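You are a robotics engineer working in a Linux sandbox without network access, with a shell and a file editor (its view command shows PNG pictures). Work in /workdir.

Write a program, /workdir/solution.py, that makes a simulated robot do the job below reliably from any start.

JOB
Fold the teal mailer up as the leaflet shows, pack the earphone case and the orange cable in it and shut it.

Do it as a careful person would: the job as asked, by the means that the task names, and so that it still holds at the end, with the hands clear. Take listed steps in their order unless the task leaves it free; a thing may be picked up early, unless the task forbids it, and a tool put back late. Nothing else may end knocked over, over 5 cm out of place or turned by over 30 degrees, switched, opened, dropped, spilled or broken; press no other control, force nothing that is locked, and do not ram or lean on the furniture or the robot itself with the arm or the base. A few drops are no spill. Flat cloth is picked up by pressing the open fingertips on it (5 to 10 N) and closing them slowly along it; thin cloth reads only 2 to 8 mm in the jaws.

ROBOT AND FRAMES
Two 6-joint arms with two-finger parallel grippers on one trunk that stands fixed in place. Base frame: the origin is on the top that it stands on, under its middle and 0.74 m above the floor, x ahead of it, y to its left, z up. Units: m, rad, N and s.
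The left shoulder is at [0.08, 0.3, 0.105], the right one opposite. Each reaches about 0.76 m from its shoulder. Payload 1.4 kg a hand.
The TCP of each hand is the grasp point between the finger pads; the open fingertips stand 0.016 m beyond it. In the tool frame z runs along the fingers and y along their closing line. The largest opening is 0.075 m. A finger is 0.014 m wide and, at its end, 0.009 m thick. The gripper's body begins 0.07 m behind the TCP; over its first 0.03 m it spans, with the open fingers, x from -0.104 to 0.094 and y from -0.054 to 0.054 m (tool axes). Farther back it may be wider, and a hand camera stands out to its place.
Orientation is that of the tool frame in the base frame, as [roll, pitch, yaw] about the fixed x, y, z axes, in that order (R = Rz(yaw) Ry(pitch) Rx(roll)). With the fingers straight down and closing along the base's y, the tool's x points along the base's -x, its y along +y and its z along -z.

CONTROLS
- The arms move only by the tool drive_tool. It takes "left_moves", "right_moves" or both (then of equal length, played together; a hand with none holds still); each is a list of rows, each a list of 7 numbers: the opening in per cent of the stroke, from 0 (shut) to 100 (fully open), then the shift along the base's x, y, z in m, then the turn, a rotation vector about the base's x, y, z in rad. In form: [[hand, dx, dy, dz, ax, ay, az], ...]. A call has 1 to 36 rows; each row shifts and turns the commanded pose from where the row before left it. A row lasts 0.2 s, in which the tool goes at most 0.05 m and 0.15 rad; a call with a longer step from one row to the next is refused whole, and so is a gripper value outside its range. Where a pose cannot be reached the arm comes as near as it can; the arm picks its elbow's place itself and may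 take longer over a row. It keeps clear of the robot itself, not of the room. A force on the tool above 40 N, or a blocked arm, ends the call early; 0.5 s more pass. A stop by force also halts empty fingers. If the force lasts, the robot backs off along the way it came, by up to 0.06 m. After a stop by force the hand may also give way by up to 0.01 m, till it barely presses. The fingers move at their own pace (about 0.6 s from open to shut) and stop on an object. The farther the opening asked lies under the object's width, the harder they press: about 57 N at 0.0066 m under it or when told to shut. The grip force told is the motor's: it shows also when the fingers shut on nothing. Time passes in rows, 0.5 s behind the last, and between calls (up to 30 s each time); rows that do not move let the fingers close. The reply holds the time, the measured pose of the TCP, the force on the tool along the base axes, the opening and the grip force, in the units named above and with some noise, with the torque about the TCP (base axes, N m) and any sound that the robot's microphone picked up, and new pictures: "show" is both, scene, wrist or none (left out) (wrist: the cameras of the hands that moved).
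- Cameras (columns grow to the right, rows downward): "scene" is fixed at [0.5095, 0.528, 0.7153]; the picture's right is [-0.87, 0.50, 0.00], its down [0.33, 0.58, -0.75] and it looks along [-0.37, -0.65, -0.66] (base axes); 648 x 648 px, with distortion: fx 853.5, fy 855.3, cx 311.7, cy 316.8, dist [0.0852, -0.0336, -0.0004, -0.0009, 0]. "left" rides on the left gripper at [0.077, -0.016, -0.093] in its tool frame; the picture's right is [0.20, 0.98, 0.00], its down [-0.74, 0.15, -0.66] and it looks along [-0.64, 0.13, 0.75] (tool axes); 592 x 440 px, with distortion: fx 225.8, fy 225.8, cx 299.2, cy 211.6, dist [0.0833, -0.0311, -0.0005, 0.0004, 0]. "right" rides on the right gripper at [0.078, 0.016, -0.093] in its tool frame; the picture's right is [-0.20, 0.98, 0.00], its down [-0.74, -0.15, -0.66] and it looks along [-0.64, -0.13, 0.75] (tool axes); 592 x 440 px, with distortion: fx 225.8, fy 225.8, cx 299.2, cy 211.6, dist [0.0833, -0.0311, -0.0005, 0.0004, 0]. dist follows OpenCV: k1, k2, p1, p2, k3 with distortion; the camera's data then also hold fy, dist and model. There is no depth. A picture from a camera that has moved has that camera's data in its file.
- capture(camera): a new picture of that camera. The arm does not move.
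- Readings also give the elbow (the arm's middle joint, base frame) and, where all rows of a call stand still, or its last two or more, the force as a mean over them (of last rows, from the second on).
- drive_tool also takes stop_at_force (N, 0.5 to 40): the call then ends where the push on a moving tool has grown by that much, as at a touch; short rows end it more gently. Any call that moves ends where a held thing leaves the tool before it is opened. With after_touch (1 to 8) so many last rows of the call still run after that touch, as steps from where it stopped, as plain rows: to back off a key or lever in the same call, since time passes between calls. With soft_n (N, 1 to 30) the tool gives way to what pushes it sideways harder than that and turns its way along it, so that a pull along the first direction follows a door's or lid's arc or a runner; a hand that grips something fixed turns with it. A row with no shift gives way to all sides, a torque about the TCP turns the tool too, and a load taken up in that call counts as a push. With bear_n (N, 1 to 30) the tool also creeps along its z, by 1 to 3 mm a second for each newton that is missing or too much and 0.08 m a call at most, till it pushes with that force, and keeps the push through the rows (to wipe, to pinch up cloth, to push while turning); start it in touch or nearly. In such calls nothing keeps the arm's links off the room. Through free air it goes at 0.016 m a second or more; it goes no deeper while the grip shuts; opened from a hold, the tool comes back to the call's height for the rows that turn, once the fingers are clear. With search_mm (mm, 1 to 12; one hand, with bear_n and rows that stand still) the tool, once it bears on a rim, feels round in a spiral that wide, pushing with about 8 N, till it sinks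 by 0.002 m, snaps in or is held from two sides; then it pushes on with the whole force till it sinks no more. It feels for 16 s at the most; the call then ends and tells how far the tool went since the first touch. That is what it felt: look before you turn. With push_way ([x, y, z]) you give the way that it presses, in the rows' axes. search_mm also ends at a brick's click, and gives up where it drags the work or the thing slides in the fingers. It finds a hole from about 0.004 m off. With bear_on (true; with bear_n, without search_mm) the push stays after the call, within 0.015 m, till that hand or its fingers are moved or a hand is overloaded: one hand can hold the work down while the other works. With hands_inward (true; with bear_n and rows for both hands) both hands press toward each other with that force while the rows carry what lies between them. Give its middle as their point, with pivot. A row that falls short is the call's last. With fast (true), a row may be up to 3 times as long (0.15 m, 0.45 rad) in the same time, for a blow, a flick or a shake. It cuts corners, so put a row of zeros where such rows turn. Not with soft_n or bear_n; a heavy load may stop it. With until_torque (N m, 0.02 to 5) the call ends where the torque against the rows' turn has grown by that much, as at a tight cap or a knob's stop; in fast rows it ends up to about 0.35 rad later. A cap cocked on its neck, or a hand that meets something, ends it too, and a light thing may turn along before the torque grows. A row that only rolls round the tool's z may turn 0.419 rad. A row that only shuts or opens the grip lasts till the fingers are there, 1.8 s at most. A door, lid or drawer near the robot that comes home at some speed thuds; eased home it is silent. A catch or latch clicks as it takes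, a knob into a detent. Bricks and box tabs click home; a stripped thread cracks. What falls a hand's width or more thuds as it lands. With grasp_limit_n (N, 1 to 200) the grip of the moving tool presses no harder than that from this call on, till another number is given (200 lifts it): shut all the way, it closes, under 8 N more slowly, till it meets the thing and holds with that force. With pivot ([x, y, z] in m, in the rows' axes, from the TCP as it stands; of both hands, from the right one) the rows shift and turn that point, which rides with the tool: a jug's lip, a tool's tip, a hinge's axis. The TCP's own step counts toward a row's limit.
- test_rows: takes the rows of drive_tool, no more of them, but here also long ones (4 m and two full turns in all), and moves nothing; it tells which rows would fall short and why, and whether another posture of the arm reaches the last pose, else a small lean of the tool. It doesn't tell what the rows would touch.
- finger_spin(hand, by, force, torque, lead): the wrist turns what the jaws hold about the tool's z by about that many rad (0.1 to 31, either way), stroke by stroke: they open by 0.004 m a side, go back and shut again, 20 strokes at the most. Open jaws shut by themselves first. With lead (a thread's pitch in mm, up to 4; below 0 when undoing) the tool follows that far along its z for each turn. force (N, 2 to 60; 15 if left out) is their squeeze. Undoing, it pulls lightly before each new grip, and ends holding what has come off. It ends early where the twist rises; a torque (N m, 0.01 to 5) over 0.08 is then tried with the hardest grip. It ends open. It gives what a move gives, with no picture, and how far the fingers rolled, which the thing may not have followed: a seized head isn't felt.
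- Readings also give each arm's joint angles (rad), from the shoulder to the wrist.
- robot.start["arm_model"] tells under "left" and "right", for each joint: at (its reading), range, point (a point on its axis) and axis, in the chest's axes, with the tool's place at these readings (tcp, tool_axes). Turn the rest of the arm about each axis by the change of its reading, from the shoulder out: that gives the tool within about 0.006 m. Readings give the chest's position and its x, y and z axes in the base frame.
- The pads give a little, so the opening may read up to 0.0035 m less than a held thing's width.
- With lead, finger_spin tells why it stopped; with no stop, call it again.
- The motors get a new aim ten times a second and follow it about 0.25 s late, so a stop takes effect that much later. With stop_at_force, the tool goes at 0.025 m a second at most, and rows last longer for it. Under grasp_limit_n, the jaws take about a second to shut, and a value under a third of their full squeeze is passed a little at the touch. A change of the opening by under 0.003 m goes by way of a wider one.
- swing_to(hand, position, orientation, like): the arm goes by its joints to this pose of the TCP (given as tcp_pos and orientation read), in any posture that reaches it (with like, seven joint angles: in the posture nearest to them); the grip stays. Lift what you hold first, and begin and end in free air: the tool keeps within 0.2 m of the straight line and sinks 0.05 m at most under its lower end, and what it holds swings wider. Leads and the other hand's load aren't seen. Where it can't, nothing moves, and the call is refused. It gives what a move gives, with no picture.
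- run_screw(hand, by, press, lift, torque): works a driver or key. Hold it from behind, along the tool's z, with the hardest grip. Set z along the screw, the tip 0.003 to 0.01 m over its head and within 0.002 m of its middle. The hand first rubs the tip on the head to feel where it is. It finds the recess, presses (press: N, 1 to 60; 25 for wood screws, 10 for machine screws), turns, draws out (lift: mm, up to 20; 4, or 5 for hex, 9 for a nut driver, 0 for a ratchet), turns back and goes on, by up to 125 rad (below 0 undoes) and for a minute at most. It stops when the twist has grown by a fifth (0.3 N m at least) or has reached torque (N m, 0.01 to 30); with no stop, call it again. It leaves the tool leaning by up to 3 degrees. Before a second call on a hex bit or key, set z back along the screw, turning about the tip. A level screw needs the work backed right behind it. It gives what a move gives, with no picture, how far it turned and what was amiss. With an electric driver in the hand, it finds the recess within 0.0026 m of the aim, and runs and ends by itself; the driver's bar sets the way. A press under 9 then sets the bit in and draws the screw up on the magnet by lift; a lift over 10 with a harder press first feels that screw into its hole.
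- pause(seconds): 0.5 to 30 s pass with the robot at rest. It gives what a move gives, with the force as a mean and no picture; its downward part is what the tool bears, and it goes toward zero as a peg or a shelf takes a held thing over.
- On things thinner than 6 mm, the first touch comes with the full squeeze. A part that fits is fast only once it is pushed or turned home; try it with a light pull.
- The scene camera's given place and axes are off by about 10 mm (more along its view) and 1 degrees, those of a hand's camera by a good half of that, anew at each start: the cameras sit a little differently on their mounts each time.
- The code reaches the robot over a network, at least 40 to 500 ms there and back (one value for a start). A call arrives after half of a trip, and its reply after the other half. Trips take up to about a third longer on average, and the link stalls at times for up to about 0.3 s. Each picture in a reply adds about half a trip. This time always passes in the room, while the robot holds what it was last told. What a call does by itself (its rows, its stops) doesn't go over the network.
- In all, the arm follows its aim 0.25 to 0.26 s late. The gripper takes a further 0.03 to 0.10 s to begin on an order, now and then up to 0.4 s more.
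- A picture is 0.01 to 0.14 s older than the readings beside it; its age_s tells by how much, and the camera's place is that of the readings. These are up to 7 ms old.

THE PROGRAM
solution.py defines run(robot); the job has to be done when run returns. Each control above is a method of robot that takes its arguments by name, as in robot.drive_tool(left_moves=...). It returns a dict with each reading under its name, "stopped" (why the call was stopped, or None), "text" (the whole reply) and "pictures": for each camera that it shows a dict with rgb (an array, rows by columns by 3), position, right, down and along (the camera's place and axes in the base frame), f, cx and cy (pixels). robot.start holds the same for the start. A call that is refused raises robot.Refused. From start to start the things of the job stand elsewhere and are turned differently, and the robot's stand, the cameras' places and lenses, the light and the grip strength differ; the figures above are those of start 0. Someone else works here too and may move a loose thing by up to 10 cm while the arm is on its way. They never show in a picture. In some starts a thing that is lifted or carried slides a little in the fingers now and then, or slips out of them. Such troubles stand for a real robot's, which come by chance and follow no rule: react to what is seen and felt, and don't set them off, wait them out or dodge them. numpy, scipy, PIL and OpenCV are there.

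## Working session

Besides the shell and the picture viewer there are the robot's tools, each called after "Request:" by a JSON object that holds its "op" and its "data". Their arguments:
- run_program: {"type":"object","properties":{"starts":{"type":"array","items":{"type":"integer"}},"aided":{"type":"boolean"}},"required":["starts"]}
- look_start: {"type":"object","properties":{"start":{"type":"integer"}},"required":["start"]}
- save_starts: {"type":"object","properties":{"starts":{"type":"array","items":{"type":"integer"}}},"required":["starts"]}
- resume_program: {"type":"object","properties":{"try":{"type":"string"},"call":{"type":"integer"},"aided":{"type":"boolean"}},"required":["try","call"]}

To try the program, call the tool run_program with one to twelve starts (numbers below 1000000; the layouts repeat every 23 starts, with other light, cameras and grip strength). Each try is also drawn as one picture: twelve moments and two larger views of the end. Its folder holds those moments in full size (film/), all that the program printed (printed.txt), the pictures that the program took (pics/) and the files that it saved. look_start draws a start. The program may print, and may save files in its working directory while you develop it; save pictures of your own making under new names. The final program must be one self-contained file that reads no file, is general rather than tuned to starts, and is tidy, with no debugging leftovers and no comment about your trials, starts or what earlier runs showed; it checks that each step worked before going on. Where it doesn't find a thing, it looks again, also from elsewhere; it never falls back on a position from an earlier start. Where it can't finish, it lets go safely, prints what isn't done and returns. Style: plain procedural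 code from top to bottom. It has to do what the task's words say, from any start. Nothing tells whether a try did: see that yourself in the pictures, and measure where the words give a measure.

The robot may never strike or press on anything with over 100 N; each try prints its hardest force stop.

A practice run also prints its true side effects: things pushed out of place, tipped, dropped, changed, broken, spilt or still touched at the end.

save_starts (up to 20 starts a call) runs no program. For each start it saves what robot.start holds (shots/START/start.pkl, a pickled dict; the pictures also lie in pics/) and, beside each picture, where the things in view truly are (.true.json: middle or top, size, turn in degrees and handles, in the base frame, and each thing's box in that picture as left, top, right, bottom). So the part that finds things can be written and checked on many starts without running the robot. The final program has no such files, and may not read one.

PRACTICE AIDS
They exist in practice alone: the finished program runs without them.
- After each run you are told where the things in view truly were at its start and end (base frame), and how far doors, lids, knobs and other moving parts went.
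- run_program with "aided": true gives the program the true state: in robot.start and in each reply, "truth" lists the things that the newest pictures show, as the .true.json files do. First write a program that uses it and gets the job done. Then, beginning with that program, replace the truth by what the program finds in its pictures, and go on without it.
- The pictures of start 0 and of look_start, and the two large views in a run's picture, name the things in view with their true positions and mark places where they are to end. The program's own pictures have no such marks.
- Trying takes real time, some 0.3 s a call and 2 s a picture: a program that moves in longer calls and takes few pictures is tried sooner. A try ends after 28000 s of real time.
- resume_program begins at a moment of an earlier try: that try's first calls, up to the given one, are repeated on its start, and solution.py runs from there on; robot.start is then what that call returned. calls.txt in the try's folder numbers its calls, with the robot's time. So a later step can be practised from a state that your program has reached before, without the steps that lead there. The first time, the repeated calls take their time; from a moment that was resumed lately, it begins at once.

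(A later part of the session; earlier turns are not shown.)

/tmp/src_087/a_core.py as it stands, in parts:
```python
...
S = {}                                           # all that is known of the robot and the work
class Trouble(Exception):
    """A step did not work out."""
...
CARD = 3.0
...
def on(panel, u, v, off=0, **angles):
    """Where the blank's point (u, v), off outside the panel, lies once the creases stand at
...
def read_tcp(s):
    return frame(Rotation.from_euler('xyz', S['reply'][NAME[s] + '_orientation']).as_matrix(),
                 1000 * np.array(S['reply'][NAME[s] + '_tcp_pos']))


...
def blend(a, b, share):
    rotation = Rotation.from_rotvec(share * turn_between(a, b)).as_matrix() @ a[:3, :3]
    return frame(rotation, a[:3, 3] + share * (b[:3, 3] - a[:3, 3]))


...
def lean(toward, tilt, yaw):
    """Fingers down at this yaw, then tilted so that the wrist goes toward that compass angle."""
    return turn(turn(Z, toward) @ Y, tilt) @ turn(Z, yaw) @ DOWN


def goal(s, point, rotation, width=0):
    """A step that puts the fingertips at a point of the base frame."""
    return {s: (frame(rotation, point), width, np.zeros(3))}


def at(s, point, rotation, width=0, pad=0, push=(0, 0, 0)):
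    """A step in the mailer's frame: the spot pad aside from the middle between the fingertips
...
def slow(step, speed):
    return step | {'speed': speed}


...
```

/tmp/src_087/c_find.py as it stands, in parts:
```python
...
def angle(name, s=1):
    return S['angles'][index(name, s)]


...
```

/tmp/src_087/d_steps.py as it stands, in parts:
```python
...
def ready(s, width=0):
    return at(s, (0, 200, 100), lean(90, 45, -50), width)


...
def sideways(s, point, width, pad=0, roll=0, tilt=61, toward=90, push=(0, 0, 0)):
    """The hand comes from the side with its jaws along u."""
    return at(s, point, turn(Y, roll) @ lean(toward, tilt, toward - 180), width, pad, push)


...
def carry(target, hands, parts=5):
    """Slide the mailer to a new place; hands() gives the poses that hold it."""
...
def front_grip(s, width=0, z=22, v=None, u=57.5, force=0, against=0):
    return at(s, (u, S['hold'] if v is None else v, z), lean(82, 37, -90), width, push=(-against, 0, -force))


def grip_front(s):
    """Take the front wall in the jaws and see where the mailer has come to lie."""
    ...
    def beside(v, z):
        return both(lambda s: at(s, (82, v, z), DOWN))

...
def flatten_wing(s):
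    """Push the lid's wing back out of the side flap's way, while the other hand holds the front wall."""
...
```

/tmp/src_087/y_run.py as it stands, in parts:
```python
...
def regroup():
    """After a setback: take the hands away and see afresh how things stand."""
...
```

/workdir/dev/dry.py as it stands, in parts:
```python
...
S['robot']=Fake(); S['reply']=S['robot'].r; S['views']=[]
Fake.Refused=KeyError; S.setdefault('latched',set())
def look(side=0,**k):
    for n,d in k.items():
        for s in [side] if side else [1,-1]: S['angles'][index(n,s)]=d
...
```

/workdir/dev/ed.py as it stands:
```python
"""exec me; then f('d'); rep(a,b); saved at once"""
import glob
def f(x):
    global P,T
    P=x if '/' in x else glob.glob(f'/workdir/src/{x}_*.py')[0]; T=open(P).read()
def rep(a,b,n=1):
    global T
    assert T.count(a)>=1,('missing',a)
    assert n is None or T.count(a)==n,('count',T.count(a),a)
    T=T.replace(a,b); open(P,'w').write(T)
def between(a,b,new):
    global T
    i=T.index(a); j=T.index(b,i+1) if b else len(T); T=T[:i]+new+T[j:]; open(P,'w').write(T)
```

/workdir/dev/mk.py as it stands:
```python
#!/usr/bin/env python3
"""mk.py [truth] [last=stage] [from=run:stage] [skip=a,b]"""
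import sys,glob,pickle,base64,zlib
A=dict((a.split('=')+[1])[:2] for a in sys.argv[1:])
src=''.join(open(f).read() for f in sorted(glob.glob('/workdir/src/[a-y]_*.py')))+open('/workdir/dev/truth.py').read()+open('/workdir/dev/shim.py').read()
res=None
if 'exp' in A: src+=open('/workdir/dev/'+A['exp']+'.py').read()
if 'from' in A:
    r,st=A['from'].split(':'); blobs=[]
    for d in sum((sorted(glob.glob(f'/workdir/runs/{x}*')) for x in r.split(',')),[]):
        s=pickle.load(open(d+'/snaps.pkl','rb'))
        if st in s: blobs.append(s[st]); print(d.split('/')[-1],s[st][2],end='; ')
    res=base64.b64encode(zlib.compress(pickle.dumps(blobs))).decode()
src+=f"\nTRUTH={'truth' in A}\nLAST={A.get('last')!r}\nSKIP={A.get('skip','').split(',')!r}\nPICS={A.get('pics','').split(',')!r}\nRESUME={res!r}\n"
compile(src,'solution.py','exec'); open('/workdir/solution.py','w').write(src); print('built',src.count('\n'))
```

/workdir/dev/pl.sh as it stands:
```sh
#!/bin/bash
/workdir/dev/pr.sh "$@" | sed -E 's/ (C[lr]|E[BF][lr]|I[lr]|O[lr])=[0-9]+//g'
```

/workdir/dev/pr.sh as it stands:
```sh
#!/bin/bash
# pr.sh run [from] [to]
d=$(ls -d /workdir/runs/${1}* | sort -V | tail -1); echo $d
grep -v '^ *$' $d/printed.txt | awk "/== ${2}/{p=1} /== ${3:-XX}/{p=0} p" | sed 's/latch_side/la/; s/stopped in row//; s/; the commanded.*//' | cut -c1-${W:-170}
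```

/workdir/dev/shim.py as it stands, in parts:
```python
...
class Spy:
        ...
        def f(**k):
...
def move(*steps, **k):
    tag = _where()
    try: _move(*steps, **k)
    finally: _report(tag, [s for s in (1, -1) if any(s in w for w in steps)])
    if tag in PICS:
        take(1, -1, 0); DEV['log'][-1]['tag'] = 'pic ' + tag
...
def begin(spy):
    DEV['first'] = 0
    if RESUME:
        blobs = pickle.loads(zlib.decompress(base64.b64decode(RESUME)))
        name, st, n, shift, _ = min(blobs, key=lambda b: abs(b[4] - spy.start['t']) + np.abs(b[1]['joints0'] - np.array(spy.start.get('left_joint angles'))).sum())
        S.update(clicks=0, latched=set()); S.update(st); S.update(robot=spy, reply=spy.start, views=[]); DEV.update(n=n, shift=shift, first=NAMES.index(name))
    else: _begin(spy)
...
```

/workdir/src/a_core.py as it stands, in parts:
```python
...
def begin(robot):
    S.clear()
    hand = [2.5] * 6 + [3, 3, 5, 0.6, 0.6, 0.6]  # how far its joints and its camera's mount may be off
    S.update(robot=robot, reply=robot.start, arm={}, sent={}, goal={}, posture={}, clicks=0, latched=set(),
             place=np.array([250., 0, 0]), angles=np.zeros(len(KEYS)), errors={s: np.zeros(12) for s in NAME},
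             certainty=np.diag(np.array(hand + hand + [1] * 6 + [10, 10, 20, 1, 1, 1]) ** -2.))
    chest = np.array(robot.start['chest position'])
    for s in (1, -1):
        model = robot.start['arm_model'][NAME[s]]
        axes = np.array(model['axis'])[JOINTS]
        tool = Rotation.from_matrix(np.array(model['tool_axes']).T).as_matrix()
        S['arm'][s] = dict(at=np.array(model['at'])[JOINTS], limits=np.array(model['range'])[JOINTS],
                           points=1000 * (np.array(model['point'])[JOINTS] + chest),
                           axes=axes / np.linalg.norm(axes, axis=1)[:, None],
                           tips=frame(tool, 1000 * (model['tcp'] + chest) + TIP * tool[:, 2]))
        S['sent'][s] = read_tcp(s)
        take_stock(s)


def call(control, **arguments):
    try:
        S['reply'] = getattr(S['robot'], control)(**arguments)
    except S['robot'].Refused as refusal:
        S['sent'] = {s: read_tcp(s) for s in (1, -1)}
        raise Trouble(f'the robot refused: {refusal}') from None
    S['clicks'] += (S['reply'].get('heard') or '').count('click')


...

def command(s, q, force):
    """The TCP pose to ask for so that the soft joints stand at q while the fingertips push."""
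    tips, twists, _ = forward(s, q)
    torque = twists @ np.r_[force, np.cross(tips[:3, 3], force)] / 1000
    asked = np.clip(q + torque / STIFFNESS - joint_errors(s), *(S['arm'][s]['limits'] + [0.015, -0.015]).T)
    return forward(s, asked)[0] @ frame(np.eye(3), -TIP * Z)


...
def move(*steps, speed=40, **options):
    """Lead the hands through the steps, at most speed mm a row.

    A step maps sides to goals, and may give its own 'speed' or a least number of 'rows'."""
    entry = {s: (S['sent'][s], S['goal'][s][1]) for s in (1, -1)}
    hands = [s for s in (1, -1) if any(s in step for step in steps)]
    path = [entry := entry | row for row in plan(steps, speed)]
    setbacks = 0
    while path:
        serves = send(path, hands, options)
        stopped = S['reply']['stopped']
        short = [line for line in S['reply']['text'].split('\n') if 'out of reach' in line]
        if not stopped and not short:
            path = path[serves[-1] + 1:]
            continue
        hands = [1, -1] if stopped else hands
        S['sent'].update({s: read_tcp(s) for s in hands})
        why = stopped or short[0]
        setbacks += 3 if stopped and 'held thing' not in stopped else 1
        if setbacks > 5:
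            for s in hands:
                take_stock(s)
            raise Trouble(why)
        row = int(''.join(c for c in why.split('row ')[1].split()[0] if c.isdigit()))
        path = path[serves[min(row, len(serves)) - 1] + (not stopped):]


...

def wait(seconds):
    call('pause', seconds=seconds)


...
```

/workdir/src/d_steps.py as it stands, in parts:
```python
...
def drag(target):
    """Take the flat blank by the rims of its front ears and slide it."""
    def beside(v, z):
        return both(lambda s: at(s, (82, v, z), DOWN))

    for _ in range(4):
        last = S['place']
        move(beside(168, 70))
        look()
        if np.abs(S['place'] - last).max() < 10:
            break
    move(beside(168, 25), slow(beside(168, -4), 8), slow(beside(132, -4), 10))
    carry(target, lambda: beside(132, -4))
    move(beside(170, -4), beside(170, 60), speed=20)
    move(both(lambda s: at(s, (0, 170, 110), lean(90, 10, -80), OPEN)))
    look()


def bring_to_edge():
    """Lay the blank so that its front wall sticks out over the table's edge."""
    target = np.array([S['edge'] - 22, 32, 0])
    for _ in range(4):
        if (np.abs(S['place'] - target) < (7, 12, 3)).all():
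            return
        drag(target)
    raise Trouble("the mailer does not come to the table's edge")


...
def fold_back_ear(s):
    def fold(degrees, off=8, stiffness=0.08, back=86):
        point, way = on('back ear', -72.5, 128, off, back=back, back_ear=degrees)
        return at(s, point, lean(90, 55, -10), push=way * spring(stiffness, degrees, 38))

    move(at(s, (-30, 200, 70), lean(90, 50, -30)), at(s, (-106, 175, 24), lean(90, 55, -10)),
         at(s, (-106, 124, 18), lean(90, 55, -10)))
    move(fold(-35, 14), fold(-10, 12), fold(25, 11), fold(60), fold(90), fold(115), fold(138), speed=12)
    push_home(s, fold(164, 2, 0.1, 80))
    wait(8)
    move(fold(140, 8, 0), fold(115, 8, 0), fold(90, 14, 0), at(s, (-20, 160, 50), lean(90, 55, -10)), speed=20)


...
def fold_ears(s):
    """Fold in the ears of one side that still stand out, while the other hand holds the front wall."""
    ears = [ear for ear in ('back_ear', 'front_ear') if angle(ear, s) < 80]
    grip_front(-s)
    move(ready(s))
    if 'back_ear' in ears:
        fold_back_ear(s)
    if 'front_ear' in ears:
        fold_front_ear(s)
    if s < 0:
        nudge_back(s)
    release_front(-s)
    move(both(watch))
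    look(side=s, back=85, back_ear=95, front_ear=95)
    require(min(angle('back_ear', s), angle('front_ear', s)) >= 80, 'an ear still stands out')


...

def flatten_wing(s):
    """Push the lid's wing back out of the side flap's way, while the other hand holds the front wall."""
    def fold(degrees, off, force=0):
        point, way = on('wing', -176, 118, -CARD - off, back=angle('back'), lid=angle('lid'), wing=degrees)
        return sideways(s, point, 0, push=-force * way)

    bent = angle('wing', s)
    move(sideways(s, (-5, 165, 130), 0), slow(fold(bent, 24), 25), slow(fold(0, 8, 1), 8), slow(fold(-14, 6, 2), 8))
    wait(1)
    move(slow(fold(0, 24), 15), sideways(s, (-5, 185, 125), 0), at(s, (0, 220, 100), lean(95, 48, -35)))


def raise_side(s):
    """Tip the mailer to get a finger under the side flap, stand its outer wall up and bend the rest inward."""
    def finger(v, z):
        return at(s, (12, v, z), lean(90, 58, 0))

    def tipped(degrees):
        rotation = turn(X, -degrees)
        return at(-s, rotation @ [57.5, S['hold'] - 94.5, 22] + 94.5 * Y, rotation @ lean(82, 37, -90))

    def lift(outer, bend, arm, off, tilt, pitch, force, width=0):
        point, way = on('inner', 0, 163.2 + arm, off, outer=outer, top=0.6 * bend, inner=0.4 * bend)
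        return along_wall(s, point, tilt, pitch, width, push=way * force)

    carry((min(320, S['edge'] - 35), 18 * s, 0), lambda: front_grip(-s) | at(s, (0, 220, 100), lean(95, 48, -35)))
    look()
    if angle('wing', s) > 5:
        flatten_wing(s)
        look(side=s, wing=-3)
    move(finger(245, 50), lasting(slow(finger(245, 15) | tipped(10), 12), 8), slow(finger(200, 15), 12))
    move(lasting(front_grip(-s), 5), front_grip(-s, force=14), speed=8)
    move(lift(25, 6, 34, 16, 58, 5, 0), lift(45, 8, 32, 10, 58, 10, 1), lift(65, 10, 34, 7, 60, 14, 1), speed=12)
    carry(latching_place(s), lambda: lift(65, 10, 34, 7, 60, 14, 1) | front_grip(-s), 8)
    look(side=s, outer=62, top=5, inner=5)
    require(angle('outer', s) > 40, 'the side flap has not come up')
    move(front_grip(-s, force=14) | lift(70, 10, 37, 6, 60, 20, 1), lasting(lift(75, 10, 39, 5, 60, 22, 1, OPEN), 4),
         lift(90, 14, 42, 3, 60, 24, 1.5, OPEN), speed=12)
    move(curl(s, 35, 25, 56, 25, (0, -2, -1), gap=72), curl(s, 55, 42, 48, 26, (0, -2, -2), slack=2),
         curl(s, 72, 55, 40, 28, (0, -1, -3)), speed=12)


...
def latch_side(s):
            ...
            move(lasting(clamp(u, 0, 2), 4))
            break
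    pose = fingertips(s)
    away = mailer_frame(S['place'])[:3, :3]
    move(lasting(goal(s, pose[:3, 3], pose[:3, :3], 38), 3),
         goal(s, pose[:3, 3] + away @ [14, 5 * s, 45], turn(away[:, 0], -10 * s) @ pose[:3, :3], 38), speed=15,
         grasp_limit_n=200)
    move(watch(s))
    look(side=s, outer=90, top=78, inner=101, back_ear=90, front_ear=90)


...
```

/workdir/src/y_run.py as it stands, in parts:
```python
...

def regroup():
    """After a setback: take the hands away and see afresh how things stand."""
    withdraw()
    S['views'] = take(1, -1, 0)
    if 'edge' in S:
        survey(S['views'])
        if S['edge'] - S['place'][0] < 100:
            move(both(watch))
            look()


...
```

```bash
cd /workdir; for s in 23 24 26 27 30 32 35 38 39 43; do echo -n "$s: "; W=200 dev/pr.sh 087_start$s back earsL | grep -E "press_down" | sed -E 's/.*press_down:[0-9]+ //; s/ w0.*//' | tr '\n' ' '; echo; done; for s in 23 24 26 27 30 32 35 38 39 43; do echo -n "$s: "; W=200 dev/pr.sh 087_start$s sideL case | grep -E "press_side:8" | sed -E 's/.*press_side:[0-9]+ //; s/ w0.*//' | head -4| tr '\n' ' '; echo; done;  for s in 23 24 26 27 30 32 35 38 39 43; do grep CAL runs/087_start$s/printed.txt | cut -c1-170; done
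```

```text
23: l(2,63,-2) e(-3,3,-4) l(9,113,-2) e(-1,2,-4) l(-21,-10,-1) e(-6,5,-3) l(-2,126,-2) e(1,4,-4) 
24: l(6,63,-1) e(-1,3,-3) l(13,114,-1) e(0,2,-3) l(-22,-9,-1) e(-7,5,-3) l(-3,127,0) e(-1,5,-2) 
26: l(5,62,0) e(0,2,-2) l(11,115,0) e(1,3,-2) l(-18,-7,-1) e(-4,8,-3) l(-2,127,0) e(1,4,-2) 
27: l(3,62,-1) e(-2,2,-3) l(9,113,0) e(-2,0,-2) l(-20,-11,-1) e(-4,4,-3) l(-5,125,-1) e(-2,2,-3) 
30: l(9,63,0) e(1,2,-2) l(14,115,0) e(1,2,-2) l(-18,-8,0) e(-2,6,-2) l(-1,125,0) e(1,2,-2) 
32: l(5,64,-1) e(-1,4,-3) l(11,116,-1) e(0,4,-3) l(-21,-8,-1) e(-6,7,-3) l(-2,126,-1) e(-1,4,-3) 
35: l(3,63,-2) e(-1,2,-4) l(9,114,-2) e(0,1,-4) l(-21,-10,-3) e(-6,4,-5) l(-2,126,-2) e(1,4,-4) 
38: l(6,63,0) e(-1,3,-2) l(14,114,-1) e(1,2,-3) l(-18,-9,0) e(-4,5,-2) l(-2,128,-1) e(1,4,-3) 
39: l(6,62,-2) e(0,2,-4) l(13,116,-1) e(2,3,-3) l(-16,-7,-2) e(-2,8,-4) l(-2,126,-1) e(1,4,-3) 
43: l(6,61,1) e(0,1,-1) l(9,113,1) e(-2,0,-1) l(-19,-10,0) e(-5,5,-2) l(-3,125,1) e(0,2,-1) 
23: l(5,88,66) e(4,1,0) l(4,87,64) e(4,1,-2) l(23,85,64) e(2,-2,-2) l(-7,88,64) e(3,1,-2) 
24: l(5,87,63) e(5,0,-3) r(5,-86,62) e(6,1,-4) 
26: l(6,84,62) e(5,-2,-4) r(3,-87,62) e(2,0,-4) 
27: l(-3,86,65) e(-2,-2,-1) r(6,-87,64) e(7,-1,-2) 
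30: l(4,89,64) e(4,1,-2) r(3,-85,61) e(3,1,-5) 
32: 
35: l(0,86,63) e(1,0,-3) r(5,-86,65) e(4,1,-1) 
38: l(3,84,64) e(2,-3,-2) r(7,-93,62) e(5,-6,-4) 
39: l(6,87,63) e(6,0,-3) r(6,-86,62) e(5,1,-4) 
43: l(5,85,65) e(5,-1,-1) r(4,-88,63) e(3,-1,-3) 
CAL [167.1 -52.   19.8] [174. -49.  20.] edge 359.0 [-0.3  0.1  0.6  0.9 -2.9 -0.5] [-0.3 -0.6  2.  -0.1  0.2 -2.4] [ 8.6 -9.6 21.1  0.2  0.2  0.8]
CAL [330.5  27.9   1.8] [338.  32.   2.] edge 357.0 [-0.7  0.   0.5  1.  -3.3 -0.8] [-0.4 -0.3  1.3  0.4  0.3 -2.7] [11.4 -7.1 23.1  0.3  0.   0.8]
CAL [211.8  89.2 -31.3] [215.  88. -32.] edge 363.0 [-1.  -0.3  1.   0.5 -1.5  1.5] [ 1.6  0.1  0.7 -0.9  2.4 -0.9] [ 6.8  4.5 21.1 -0.4  0.5 -0.8]
CAL [337.7  36.   -0.9] [340.  33.  -2.] edge 365.0 [-1.3 -0.   0.7  0.7 -1.6  1.2] [ 1.4  0.2  0.3 -0.8  2.3 -1. ] [11.1  7.7 23.6 -0.3  0.3 -0.5]
CAL [222.8 -78.5  -4.8] [227. -77.  -4.] edge 363.0 [ 0.8 -0.3  1.  -1.  -0.2 -1.8] [ 0.  -0.3  1.   0.8  1.4 -0.5] [-0.9  1.8  3.9 -0.3 -0.1  0.5]
CAL [337.5  31.4   1. ] [340.  33.   2.] edge 361.0 [ 0.6 -0.4  0.7 -0.9 -0.1 -1.9] [ 0.2  0.2  0.4  0.9  1.6 -0.6] [ 1.5  3.3  3.9 -0.3 -0.2  0.5]
CAL [218.4 -91.8 -21. ] [212. -90. -20.] edge 373.0 [ 0.2 -0.1  0.  -3.1 -1.4 -0.3] [-0.3 -0.1 -0.1 -0.3  1.3  1.7] [-3.   9.7 19.8 -1.3 -0.  -0.5]
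CAL [345.7  26.1   0. ] [337.  32.   1.] edge 369.0 [ 0.6 -0.2  0.1 -3.4 -1.2 -0.5] [-0.6 -0.1  0.3 -0.6  1.6  1.7] [-6.1  9.8 21.1 -1.3  0.1 -0.1]
CAL [ 171.2 -111.2   25.5] [ 171. -112.   26.] edge 365.0 [ 0.6  0.2  0.3 -0.9  0.1 -2.1] [-0.5 -0.3  1.  -0.3  0.1  2.7] [ 0.9 -1.1  0.4 -0.5  1.   0. ]
CAL [341.7  30.9   0.2] [341.  32.   1.] edge 365.0 [ 0.3  0.1 -0.  -0.8 -0.1 -2.4] [-0.5 -0.1  0.7 -0.   0.2  2.8] [ 0.2 -1.4  0.3 -0.5  1.   0.1]
CAL [ 236.8 -165.2    4.6] [ 250. -163.    5.] edge 355.0 [-0.3 -0.6  1.4  0.5 -1.3  1.3] [-0.6 -0.1  0.9  2.2  1.8  2.4] [ 1.   0.5  4.   0.8 -0.3  0.3]
CAL [328.5  30.3  -0. ] [340.  34.   1.] edge 353.0 [ 0.  -0.5  1.2  0.6 -1.   1.3] [-0.3 -0.1  1.1  2.2  2.   2.7] [ 0.7  0.4  3.9  0.8 -0.3  0.4]
CAL [221.1 -58.3 -10.1] [220. -61. -11.] edge 367.0 [-1.1  0.5  0.7  0.6  0.6 -0.7] [ 0.1 -0.7  0.1 -0.6 -1.9 -0.1] [17.8  1.9  0.8 -0.3 -0.4 -0.2]
CAL [342.7  31.9  -0.4] [344.  26.  -1.] edge 367.0 [-1.  -0.1  0.7  0.8  0.8 -0.4] [ 0.2 -0.1  0.1 -1.1 -1.9 -0.2] [27.3  3.3  2.1 -0.3 -0.8 -0.3]
CAL [249.7  66.6  30.4] [247.  70.  31.] edge 367.0 [ 0.5 -0.5  0.9 -1.4 -0.4  1.2] [-0.4  0.4  0.4 -0.5  0.1 -0.2] [-1.   3.4 11.   0.3  0.4  0.5]
CAL [343.1  34.2  -0.1] [342.  36.   0.] edge 367.0 [-0.1 -0.4  0.8 -1.3 -0.5  0.6] [-0.2  0.1  0.5 -0.6  0.1  0. ] [-1.2  7.2 10.9  0.5  0.4  0.4]
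CAL [193.4 -71.9 -13. ] [182. -76. -13.] edge 377.0 [ 0.2  0.1  0.6 -3.2  1.7 -1.4] [-0.1 -0.7  0.8 -3.2 -1.9 -2.1] [-1.1  1.2  3.4  0.3 -0.3 -0.6]
CAL [351.9  28.1   0.6] [343.  25.   1.] edge 375.0 [ 0.4 -0.3  0.5 -2.9  1.9 -1.2] [-0.4 -0.3  0.7 -3.1 -2.  -2.5] [ 3.6  4.8 10.2  0.4 -0.5 -0.7]
CAL [199.4 -46.1 -25.5] [191. -44. -26.] edge 375.0 [-0.5  0.3 -0.9 -1.  -1.2  3.3] [ 0.4 -0.4  0.4 -2.2  2.4  4.8] [ -7.4  -0.4 -18.8   0.5   0.2  -0.7]
CAL [347.6  29.6   0.5] [340.  31.   1.] edge 373.0 [-0.5  0.1 -0.3 -1.6 -1.1  3. ] [ 0.5  0.  -0.  -2.   2.4  4.9] [ -7.9  -0.8 -18.7   0.4   0.3  -0.6]
```

```bash
cd /workdir; W=200 dev/pl.sh 087_start43 lid | sed -n 28,110p | cut -c1-150; grep -h -A1 -B1 "held thing" runs/087_start43/calls.txt | cut -c1-400 | head
```

```text
[371] insist:4 l(-54,6,209) e(3,2,-4) w0 r(-60,-59,111) e(-3,-2,0) w5 | 307,-3,-1  L=7 T=14
[372] insist:4 l(-51,7,208) e(-1,2,-3) w0 r(-60,-58,110) e(-3,-1,-1) w5 | 307,-3,-1  T=16
[373] insist:4 l(-49,7,208) e(-4,2,-1) w0 r(-60,-58,110) e(-2,-1,-1) w5 | 308,-3,-1  T=19
[374] insist:4 l(-45,7,206) e(-6,1,0) w0 r(-60,-58,110) e(-1,-1,-1) w5 | 308,-3,-1  T=23
[375] insist:4 l(-38,7,202) e(-3,2,-1) w0 r(-59,-58,110) e(-1,-1,-1) w5 | 308,-3,-1  B=86 T=37
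[376] insist:4 l(-34,7,196) e(-2,1,-1) w0 r(-59,-58,111) e(0,-1,0) w5 | 309,-3,-1  T=53
[377] insist:4 l(-30,5,188) e(-1,0,-4) w0 r(-58,-58,111) e(1,0,0) w5 | 309,-2,-1  T=71
[378] break_tuck:11 l(-58,29,231) e(2,-1,-2) w0 r(-61,-58,112) e(2,-1,0) w4 | 311,-1,1  L=2 T=34
[379] break_tuck:12 l(-3,172,153) e(2,2,3) w74 | 311,0,1  
[383] LOOK break_tuck:13 311,0,1 B=86 F=85 L=2 T=34 Wl=103 Wr=172 || off 0,-1,1  [0.79]
[384] take_corner:5 l(-63,4,201) e(1,2,1) w36 | 311,0,1  T=38
[385] insist:4 l(-58,3,196) e(1,0,5) w48 | 311,0,1  T=47
[386] insist:4 l(-59,0,185) e(-3,-4,3) w54 | 311,-1,1  T=56
[387] insist:4 l(-55,0,178) e(-1,-3,4) w58 | 311,-1,1  T=67
[388] insist:4 l(-52,3,168) e(2,-1,0) w61 | 311,-1,1  T=83
[389] insist:4 l(-51,3,162) e(2,-1,2) w61 | 311,-1,1  T=91
[390] insist:4 l(-51,3,162) e(2,-1,4) w61 | 311,-1,1  
   STOP  5 (left hand): the held thing left the tool
[392] take_corner:7 l(-47,1,163) e(1,-3,1) w42 | 313,-2,0  
[393] release_wing:4 r(-35,-161,138) e(-4,1,-1) w54 | 307,0,1  L=8 T=113 Wr=104
[394] take_corner:9 l(-39,3,150) e(4,1,-6) w41 r(4,-172,151) e(-3,1,1) w75 | 307,1,1  T=115
[398] LOOK take_corner:10 307,1,1 B=86 F=85 L=8 T=115 Wl=103 Wr=104 || off -1,-2,0  [0.79]
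   STOP  2 (left hand): the held thing left the tool
[400] shut_lid:10 l(-46,3,154) e(6,-2,1) w40 | 321,0,1  L=4
[401] shut_lid:10 l(-31,4,150) e(9,-1,0) w40 | 321,0,1  L=13
[402] shut_lid:10 l(-16,4,142) e(10,-1,-1) w40 | 321,0,1  L=25
[403] shut_lid:10 l(1,3,130) e(6,0,-3) w40 | 314,1,1  L=38
[404] shut_lid:10 l(12,3,117) e(4,1,-4) w40 | 312,2,2  L=49
[405] shut_lid:10 l(23,4,102) e(-6,3,-9) w40 | 298,3,1  L=61
[406] shut_lid:10 l(26,4,89) e(-9,3,-10) w40 | 298,3,1  L=70
[407] shut_lid:10 l(31,4,80) e(-9,4,-9) w40 | 297,4,1  L=77
   STOP  1 (left hand): the held thing left the tool
[409] shut_lid:10 l(36,3,80) e(-7,1,2) w40 | 296,2,1  T=107
[413] LOOK shut_lid:11 296,2,1 B=87 F=85 L=77 T=107 Wl=103 Wr=103 || off -1,0,0  [0.82]
[414] shut_lid:12 l(31,4,75) e(-7,0,-2) w52 | 296,3,1  F=84 T=103
[415] shut_lid:13 l(26,7,72) e(-5,5,-10) w58 | 301,5,0  L=96 T=83
[416] shut_lid:14 l(26,7,74) e(-5,5,-4) w59 | 301,5,0  
[418] shut_lid:16 l(43,13,144) e(-3,2,-6) w60 | 301,3,0  
[419] shut_lid:17 l(12,164,119) e(1,0,-6) w75 r(19,-167,125) e(0,-1,0) w75 | 301,3,0  
[423] LOOK shut_lid:18 301,3,0 B=86 F=84 L=96 T=83 Wl=103 Wr=103 || off 0,0,0  [0.76]
[424] run:8 l(-42,287,134) e(2,1,-6) w75 r(-38,-289,140) e(2,4,0) w75 | 301,3,0  
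The mailer is folded, packed and shut.
END 424 t749 [301.4   2.9  -0.5] B=86 F=84 L=96 T=83 Wl=103 Wr=103
```

```bash
cd /workdir; W=220 dev/pr.sh 087_start38 sideR case | sed -n 14,45p | cut -c1-190; grep -h STOP runs/087_start38/printed.txt; ls runs/087_start38; tail -5 runs/087_start38/calls.txt | cut -c1-300
```

```text
[217] LOOK raise_side:22 296,-23,-13 B=85 Cl=86 Cr=6 EBl=90 EBr=101 EFl=90 EFr=93 F=86 Il=93 Ir=5 Ol=90 Or=62 Wr=4 || off 1,1,0  [0.82]
[218] raise_side:24 l(59,44,21) e(-1,1,-1) w2 r(3,-106,82) e(1,0,2) w75 | 295,-22,-13  Or=89
[219] raise_side:26 r(3,-71,60) e(5,0,-3) w61 | 295,-22,-13  Cr=58 EFr=100 Ir=13 Or=91
[220] la:6 r(2,-70,52) e(6,0,-4) w59 t34 g0 sum177.1 | 295,-22,-13  Cr=74
[221] release_front:1 l(42,127,99) e(-1,-3,-1) w30 | 295,-22,-13  Ir=11
[222] la:8 l(23,162,124) e(0,-3,-1) w75 t0 g0 sumnan | 295,-22,-13  
[226] LOOK la:9 295,-22,-13 B=84 Cl=86 Cr=75 EBr=101 EFr=98 F=85 Ir=11 Ol=90 Or=91 Wr=4 || off 1,1,0 Ir=13 [0.84]
[227] la:10 r(-4,-80,32) e(5,4,-3) w34 t3 g1 sum229.8 | 295,-15,-15  Cr=93 EBr=90 EFr=90 Ir=48 Or=88
[228] la:13 r(-4,-86,30) e(6,8,-2) w24 t-3 g2 sum248.8 | 298,-13,-16  Ir=67
[229] la:14 r(-5,-91,31) e(3,13,0) w9 t-1 g25 sum270.3 | 294,-5,-14  Cr=68 Ir=112 Or=90
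[230] la:16 r(-5,-91,34) e(5,22,2) w9 t-5 g57 sum270.4 | 295,0,-13 tilt1 Cr=71 Ir=109
[231] la:17 r(-6,-91,36) e(3,37,2) w10 t-7 g58 sum270.5 | 297,11,-13 tilt2 F=84
   STOP  2 (right hand): the force on the tool passed its limit at 40 N (the readings are from after the
   HEARD click, click
[233] la:19 r(-5,-93,25) e(7,35,-7) w10 t-5 g11 sum270.7 | 299,15,-12  Cr=80 Ir=101
[234] la:20 r(-3,-91,29) e(6,12,-3) w10 t-3 g14 sum270.7 | 291,-5,-12 tilt1 
[235] la:24 r(7,-103,64) e(2,-6,-10) w38 t4 g0 sum268.8 | 294,-5,-10  
[236] la:27 r(18,-187,118) e(3,-6,-7) w75 t-2 g0 sum268.8 | 294,-5,-10  
[240] LOOK la:28 294,-5,-10 B=85 Cl=86 Cr=79 EBl=90 EBr=90 EFl=89 EFr=90 F=84 Il=94 Ir=100 Ol=90 Or=90 Wr=5 || off 1,0,0 EBl=-10 EBr=74 [0.82]
[241] press_side:8 r(7,-93,62) e(5,-6,-4) w0 | 294,-5,-10  
[242] press_side:10 r(4,-93,74) e(3,-6,-6) w0 | 294,-5,-10  
[243] press_side:12 r(24,-171,118) e(2,-6,-7) w75 | 294,-5,-10  
[247] LOOK roll_side:13 294,-5,-10 B=85 Cl=86 Cr=79 EBl=90 EBr=90 EFl=89 EFr=90 F=84 Il=94 Ir=100 Ol=90 Or=90 Wr=5 || off 1,0,0 EBl=-10 [0.82]
== centre 247 t505
[248] grip_front:3 l(59,44,24) e(0,0,2) w3 | 293,-3,-11  
[252] LOOK grip_front:5 293,-3,-11 B=85 Cl=86 Cr=79 EBl=90 EFl=89 EFr=90 F=85 Il=94 Ir=100 Ol=90 Or=90 Wr=5 || off 1,0,0 EBl=-12 [0.84]
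[253] carry:6 l(59,45,24) e(1,-2,2) w3 r(29,-170,117) e(1,-6,-8) w75 | 303,-1,-2  
[254] release_front:1 l(42,130,99) e(3,-1,-1) w30 | 303,0,-1  
[255] centre:4 l(19,165,122) e(1,0,-3) w75 r(27,-171,117) e(2,-7,-8) w75 | 303,0,-1  
[259] LOOK centre:5 303,0,-1 B=85 Cl=86 Cr=79 EBl=90 EBr=90 EFl=90 EFr=90 F=85 Il=94 Ir=100 Ol=90 Or=90 Wr=5 || off 1,1,0 EBl=-11 [0.81]
   STOP stopped in row 2 (right hand): the force on the tool passed its limit at 40 N (the readings are from after the
   STOP stopped in row 3 (left hand): the held thing left the tool; the commanded pose is now the measured one
calls.txt
film
film.png
looks.pkl
pics
printed.txt
snaps.pkl
solution.py
398 723.0 s pause
399 723.1 s capture
400 723.4 s capture
401 723.7 s capture
402 726.7 s drive_tool
```

```bash
cd /workdir; cat > /tmp/e.py <<'EOF'
exec(open('/workdir/dev/ed.py').read())
f('a')
rep("""    S.update(robot=robot, reply=robot.start, arm={}, sent={}, goal={}, posture={}, clicks=0, latched=set(),
""","""    S.update(robot=robot, reply=robot.start, arm={}, sent={}, goal={}, posture={}, adrift=set(), clicks=0, latched=set(),
""")
rep("""        S['sent'] = {s: read_tcp(s) for s in (1, -1)}
        raise Trouble(f'the robot refused""","""        lose_track((1, -1))
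        raise Trouble(f'the robot refused""")
rep("""        S['sent'].update({s: read_tcp(s) for s in hands})
        why""","""        lose_track(hands)
        why""")
rep("""def command(s, q, force):""",'''def lose_track(hands):
    """After a stop, the hands are told to be about where they stand."""
    S['sent'].update({s: read_tcp(s) for s in hands})
    S['adrift'].update(hands)


def command(s, q, force):''')
rep("""def wait(seconds):""",'''def settle():
    """Find out where the hands that were stopped are told to be: in free air, midway between
    where they come to rest from one side and from the other."""
    while S['adrift']:
        s, rests = S['adrift'].pop(), []
        pose, width, _ = S['goal'][s]
        for way in (15, -15):
            move(*[goal(s, pose[:3, 3] + shift, pose[:3, :3], width) for shift in (way, 0)], speed=15)
            rests.append(read_tcp(s))
        S['sent'][s] = blend(*rests, 0.5)


def wait(seconds):''')
f('y')
rep("""                regroup()
            step""","""                regroup()
            settle()
            step""")
f('d')
rep("""    move(beside(168, 25), slow(beside(168, -4), 8), slow(beside(132, -4), 10))
    carry(target, lambda: beside(132, -4))
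    move(beside(170, -4), beside(170, 60), speed=20)""","""    move(beside(168, 25), slow(beside(168, -9), 8), slow(beside(132, -9), 10))
    carry(target + 0.04 * (target - S['place']) * X, lambda: beside(132, -9))
    move(beside(170, -9), beside(170, 60), speed=20)""")
rep("< (7, 12, 3)).all()","< (8, 14, 3.5)).all()")
rep("""    move(at(s, (-30, 200, 70), lean(90, 50, -30)), at(s, (-106, 175, 24), lean(90, 55, -10)),
         at(s, (-106, 124, 18), lean(90, 55, -10)))""","""    move(at(s, (-30, 190, 70), lean(90, 50, -30)), at(s, (-80, 168, 40), lean(90, 55, -10)),
         at(s, (-104, 158, 22), lean(90, 55, -10)), at(s, (-106, 124, 18), lean(90, 55, -10)))""")
rep("""    grip_front(-s)
    move(ready(s))
    if 'back_ear'""","""    grip_front(-s)
    carry((S['edge'] - 22, 0, 0), lambda: front_grip(-s) | ready(s))
    look()
    if 'back_ear'""")
between("def flatten_wing(s):","def raise_side",'''def flatten_wing(s):
    """Push the lid's wing back out of the side flap's way, while the other hand holds the front wall."""
    def fold(degrees, off, force=0):
        point, way = on('wing', -176, 118, -CARD - off, back=89, wing=degrees)
        return sideways(s, point, 0, push=-force * way)

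    move(sideways(s, (-5, 165, 130), 0), slow(fold(max(angle('wing', s), 15), 28), 25),
         slow(fold(0, 8, 1), 8), slow(fold(-14, 6, 2), 8))
    wait(1)
    move(slow(fold(0, 24), 15), sideways(s, (-5, 185, 125), 0), at(s, (0, 220, 100), lean(95, 48, -35)))


''')
rep("""    if angle('wing', s) > 5:
        flatten_wing(s)
        look(side=s, wing=-3)
""","""    flatten_wing(s)
""")
rep("look(side=s, outer=90, top=78, inner=101, back_ear=90, front_ear=90)","look(side=s, outer=90, top=78, inner=101)")
f('/workdir/dev/shim.py')
rep("S.update(clicks=0, latched=set());","S.update(clicks=0, latched=set(), adrift=set());")
f('/workdir/dev/dry.py')
rep("S.setdefault('latched',set())","S.setdefault('latched',set()); S.setdefault('adrift',set())")
EOF
python3 /tmp/e.py; python3 dev/dry.py 087_start24 earsL; python3 dev/mk.py; ls shots | head -30; ls shots/17 shots/17/pics
```

```text
== earsL 0
== earsR 50
== sideL 115
== sideR 183
  short right move 9 0 3 [33. 34. 86. 87. 87. 51.]
  short right move 9 0 3 [33. 34. 86. 87. 87. 51.]
  short left move 9 1 9 [ 28.   7.  71.  87.  78. -74.]
  short right move 9 1 7 [ 21. -12.  90.  87.  76. -52.]
  short left move 9 1 10 [  8.   9.  74.  87.  52. -60.]
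  short right move 9 1 5 [ -8. -15.  97.  87.  49. -48.]
== centre 298
== case 312
  require the earphone case does not lie well in the box
== cable 337
  require the orange cable does not lie well in the box
== lid 363
ok 460
built 1695
0
1
10
11
12
13
14
15
16
17
18
19
2
20
21
22
3
4
5
6
7
8
9
shots/17:
pics
start.pkl

shots/17/pics:
000_left.json
000_left.png
000_left.true.json
000_right.json
000_right.png
000_right.true.json
000_scene.json
000_scene.png
000_scene.true.json
```

Request:
{"op": "run_program", "data": {"starts": [25,28,29,31,33,34,36,37,41,42,44,45], "aided": true}}

```text
start 25: the program ran to its end; ended at 395 s after 220 calls; force stops 0; side effects: none; picture: runs/088_start25/film.png
truly, at the start (base frame, m): teal mailer middle [0.172, -0.02, 0.002], turned 127.0 degrees; earphone case middle [0.153, 0.23, 0.01], turned 104.0 degrees; teal mailer inside top [0.169, -0.023, 0.003], turned 127.0 degrees; orange cable middle [0.181, -0.431, 0.009], turned -164.0 degrees; yellow cloth middle [0.181, -0.615, 0.006]; teal mailer right front ear middle [0.173, 0.124, 0.002], turned to -0.0 degrees (shut 90.0, open 0.0); teal mailer front wall middle [0.242, 0.032, 0.002], turned to 0.0 degrees (shut 90.0, open 0.0); blue towel middle [-0.093, -0.617, 0.01]; teal mailer left lid wing middle [0.094, -0.209, 0.002], turned to 0.0 degrees (shut 90.0, open 0.0); teal mailer left inner wall middle [0.287, -0.176, 0.002], turned to 0.0 degrees (shut 90.0, open 0.0); teal mailer left back ear middle [0.171, -0.164, 0.002], turned to 0.0 degrees (shut 90.0, open 0.0); teal mailer left front ear middle [0.31, -0.061, 0.002], turned to -0.0 degrees (shut 90.0, open 0.0); teal mailer right outer wall middle [0.097, 0.08, 0.002], turned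 to -0.0 degrees (shut 90.0, open 0.0); teal mailer right wall top middle [0.077, 0.108, 0.002], turned to 0.0 degrees (shut 90.0, open 0.0); teal mailer left wall top middle [0.267, -0.149, 0.002], turned to 0.0 degrees (shut 90.0, open 0.0); teal mailer left outer wall middle [0.246, -0.121, 0.002], turned to -0.0 degrees (shut 90.0, open 0.0)
truly, at the end (base frame, m): teal mailer middle [0.172, -0.021, 0.002], turned 126.0 degrees; earphone case middle [0.232, 0.295, 0.01], turned 100.0 degrees; teal mailer inside top [0.169, -0.023, 0.003], turned 126.0 degrees; orange cable middle [0.181, -0.431, 0.009], turned -164.0 degrees; teal mailer left inner wall middle [0.287, -0.177, 0.002], turned to -0.0 degrees (shut 90.0, open 0.0); teal mailer left wall top middle [0.267, -0.15, 0.002], turned to -0.0 degrees (shut 90.0, open 0.0); teal mailer left back ear middle [0.171, -0.165, 0.002], turned to 0.0 degrees (shut 90.0, open 0.0); teal mailer left outer wall middle [0.246, -0.122, 0.002], turned to 0.0 degrees (shut 90.0, open 0.0); teal mailer left lid wing middle [0.094, -0.209, 0.002], turned to 0.0 degrees (shut 90.0, open 0.0); teal mailer right front ear middle [0.174, 0.123, 0.002], turned to 0.1 degrees (shut 90.0, open 0.0); teal mailer left front ear middle [0.31, -0.062, 0.002], turned to -0.0 degrees (shut 90.0, open 0.0); teal mailer right inner wall middle [0.057, 0.135, 0.002], turned to -0.0 degrees (shut 90.0, open 0.0); teal mailer right wall top middle [0.078, 0.108, 0.002], turned to -0.0 degrees (shut 90.0, open 0.0); teal mailer back wall middle [0.101, -0.073, 0.002], turned to -0.0 degrees (shut 90.0, open 0.0); teal mailer front wall middle [0.243, 0.031, 0.002], turned to 0.0 degrees (shut 90.0, open 0.0); teal mailer right outer wall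 middle [0.098, 0.08, 0.002], turned to 0.0 degrees (shut 90.0, open 0.0)
truly, parts that move: teal mailer right front ear turns from 90 (shut) to 0 (open) degrees: -0 at the start, -0 to 0.1 on the way, 0.1 at the end; teal mailer front wall turns from 90 (shut) to 0 (open) degrees: 0 at the start, 0 to 0 on the way, 0 at the end; teal mailer left lid wing turns from 90 (shut) to 0 (open) degrees: 0 at the start, 0 to 0 on the way, 0 at the end; teal mailer left inner wall turns from 90 (shut) to 0 (open) degrees: 0 at the start, 0 to 0 on the way, -0 at the end; teal mailer left back ear turns from 90 (shut) to 0 (open) degrees: 0 at the start, 0 to 0 on the way, 0 at the end; teal mailer left front ear turns from 90 (shut) to 0 (open) degrees: -0 at the start, -0 to -0 on the way, -0 at the end; teal mailer right outer wall turns from 90 (shut) to 0 (open) degrees: -0 at the start, -0 to -0 on the way, 0 at the end; teal mailer right wall top turns from 90 (shut) to 0 (open) degrees: 0 at the start, 0 to 0 on the way, -0 at the end

start 28: the program ran to its end; ended at 741 s after 395 calls; force stops 0; side effects: none; picture: runs/088_start28/film.png
truly, at the start (base frame, m): teal mailer middle [0.24, -0.095, 0.002], turned 106.0 degrees; earphone case middle [0.168, 0.185, 0.01], turned 120.0 degrees; orange cable middle [0.144, -0.433, 0.009], turned 154.0 degrees; yellow cloth middle [0.181, -0.615, 0.006]; blue towel middle [-0.093, -0.617, 0.01]; teal mailer right inner wall middle [0.187, 0.092, 0.002], turned to 0.0 degrees (shut 90.0, open 0.0); teal mailer right wall top middle [0.196, 0.059, 0.002], turned to 0.0 degrees (shut 90.0, open 0.0); teal mailer right outer wall middle [0.206, 0.025, 0.002], turned to -0.0 degrees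 (shut 90.0, open 0.0); teal mailer front wall middle [0.324, -0.071, 0.002], turned to 0.0 degrees (shut 90.0, open 0.0); teal mailer left lid wing middle [0.101, -0.244, 0.002], turned to 0.0 degrees (shut 90.0, open 0.0); teal mailer right back ear middle [0.125, -0.008, 0.002], turned to 0.0 degrees (shut 90.0, open 0.0); teal mailer left inner wall middle [0.294, -0.281, 0.002], turned to 0.0 degrees (shut 90.0, open 0.0); teal mailer left back ear middle [0.188, -0.229, 0.002], turned to 0.0 degrees (shut 90.0, open 0.0)
truly, at the end (base frame, m): teal mailer middle [0.301, 0.0, 0.002], turned 104.0 degrees; earphone case middle [0.244, 0.292, 0.01], turned 100.0 degrees; teal mailer inside top [0.297, -0.001, 0.003], turned 104.0 degrees; orange cable middle [0.144, -0.433, 0.009], turned 154.0 degrees; teal mailer left lid wing middle [0.268, -0.116, 0.12], turned to 9.9 degrees (shut 90.0, open 0.0); teal mailer right wall top middle [0.268, 0.134, 0.05], turned to 25.5 degrees (shut 90.0, open 0.0); teal mailer left inner wall middle [0.348, -0.188, 0.003], turned to 0.4 degrees (shut 90.0, open 0.0); teal mailer right inner wall middle [0.274, 0.109, 0.068], turned to 80.2 degrees (shut 90.0, open 0.0); teal mailer right lid wing middle [0.213, 0.087, 0.12], turned to -1.3 degrees (shut 90.0, open 0.0); teal mailer left wall top middle [0.34, -0.155, 0.002], turned to 0.5 degrees (shut 90.0, open 0.0); teal mailer right outer wall middle [0.273, 0.112, 0.024], turned to 46.1 degrees (shut 90.0, open 0.0); teal mailer right front ear middle [0.312, 0.097, 0.033], turned to 87.3 degrees (shut 90.0, open 0.0); teal mailer left back ear middle [0.289, -0.091, 0.033], turned to 99.7 degrees (shut 90.0, open 0.0); teal mailer left outer wall middle [0.331, -0.121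, 0.002], turned to 0.4 degrees (shut 90.0, open 0.0); teal mailer left front ear middle [0.355, -0.078, 0.033], turned to 92.6 degrees (shut 90.0, open 0.0); teal mailer tuck flap middle [0.233, -0.017, 0.202], turned to -0.0 degrees (shut 90.0, open 0.0)
truly, parts that move: teal mailer right inner wall turns from 90 (shut) to 0 (open) degrees: 0 at the start, 0 to 132.9 on the way, 80.2 at the end; teal mailer right wall top turns from 90 (shut) to 0 (open) degrees: 0 at the start, -19 to 77.1 on the way, 25.5 at the end; teal mailer right outer wall turns from 90 (shut) to 0 (open) degrees: -0 at the start, -0.1 to 91.2 on the way, 46.1 at the end; teal mailer front wall turns from 90 (shut) to 0 (open) degrees: 0 at the start, -2 to 150.4 on the way, 86.8 at the end; teal mailer left lid wing turns from 90 (shut) to 0 (open) degrees: 0 at the start, 0 to 30.9 on the way, 9.9 at the end; teal mailer right back ear turns from 90 (shut) to 0 (open) degrees: 0 at the start, -68.7 to 172 on the way, 90 at the end; teal mailer left inner wall turns from 90 (shut) to 0 (open) degrees: 0 at the start, 0 to 0.6 on the way, 0.4 at the end; teal mailer left back ear turns from 90 (shut) to 0 (open) degrees: 0 at the start, -68.7 to 169.9 on the way, 99.7 at the end

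start 29: the program ran to its end; ended at 719 s after 382 calls; force stops 0; side effects: none; picture: runs/088_start29/film.png
truly, at the start (base frame, m): teal mailer middle [0.208, -0.114, 0.002], turned 101.0 degrees; earphone case middle [0.165, 0.182, 0.01], turned 92.0 degrees; teal mailer inside top [0.204, -0.114, 0.003], turned 101.0 degrees; orange cable middle [0.152, -0.439, 0.009], turned 156.0 degrees; teal mailer left front ear middle [0.314, -0.21, 0.002], turned to -0.0 degrees (shut 90.0, open 0.0); teal mailer left inner wall middle [0.244, -0.304, 0.002], turned to 0.0 degrees (shut 90.0, open 0.0); teal mailer left wall top middle [0.238, -0.271, 0.002], turned to 0.0 degrees (shut 90.0, open 0.0); teal mailer left outer wall middle [0.231, -0.236, 0.002], turned to -0.0 degrees (shut 90.0, open 0.0); teal mailer front wall middle [0.294, -0.097, 0.002], turned to 0.0 degrees (shut 90.0, open 0.0); teal mailer left back ear middle [0.144, -0.243, 0.002], turned to 0.0 degrees (shut 90.0, open 0.0); teal mailer right front ear middle [0.272, 0.015, 0.002], turned to -0.0 degrees (shut 90.0, open 0.0); teal mailer right inner wall middle [0.172, 0.077, 0.002], turned to 0.0 degrees (shut 90.0, open 0.0); teal mailer back wall middle [0.121, -0.13, 0.002], turned to -0.0 degrees (shut 90.0, open 0.0); teal mailer right wall top middle [0.178, 0.043, 0.002], turned to 0.0 degrees (shut 90.0, open 0.0); teal mailer left lid wing middle [0.056, -0.25, 0.002], turned to 0.0 degrees (shut 90.0, open 0.0); teal mailer right outer wall middle [0.185, 0.009, 0.002], turned to -0.0 degrees (shut 90.0, open 0.0)
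truly, at the end (base frame, m): teal mailer middle [0.303, -0.003, 0.002], turned 96.0 degrees; earphone case middle [0.239, 0.292, 0.01], turned 101.0 degrees; teal mailer inside top [0.299, -0.004, 0.003], turned 96.0 degrees; orange cable middle [0.152, -0.439, 0.009], turned 156.0 degrees; teal mailer left lid wing middle [0.256, -0.114, 0.12], turned to 13.0 degrees (shut 90.0, open 0.0); teal mailer left inner wall middle [0.325, -0.196, 0.002], turned to 0.0 degrees (shut 90.0, open 0.0); teal mailer right wall top middle [0.288, 0.13, 0.054], turned to 25.5 degrees (shut 90.0, open 0.0); teal mailer right lid wing middle [0.226, 0.094, 0.12], turned to -1.2 degrees (shut 90.0, open 0.0); teal mailer right inner wall middle [0.291, 0.103, 0.07], turned to 78.1 degrees (shut 90.0, open 0.0); teal mailer left wall top middle [0.321, -0.162, 0.002], turned to 0.1 degrees (shut 90.0, open 0.0); teal mailer right outer wall middle [0.29, 0.11, 0.026], turned to 50.5 degrees (shut 90.0, open 0.0); teal mailer left outer wall middle [0.317, -0.127, 0.002], turned to 0.2 degrees (shut 90.0, open 0.0); teal mailer left back ear middle [0.279, -0.092, 0.033], turned to 101.2 degrees (shut 90.0, open 0.0); teal mailer right front ear middle [0.324, 0.091, 0.032], turned to 86.9 degrees (shut 90.0, open 0.0); teal mailer right back ear middle [0.26, 0.081, 0.033], turned to 94.1 degrees (shut 90.0, open 0.0); teal mailer left front ear middle [0.344, -0.089, 0.032], turned to 89.8 degrees (shut 90.0, open 0.0)
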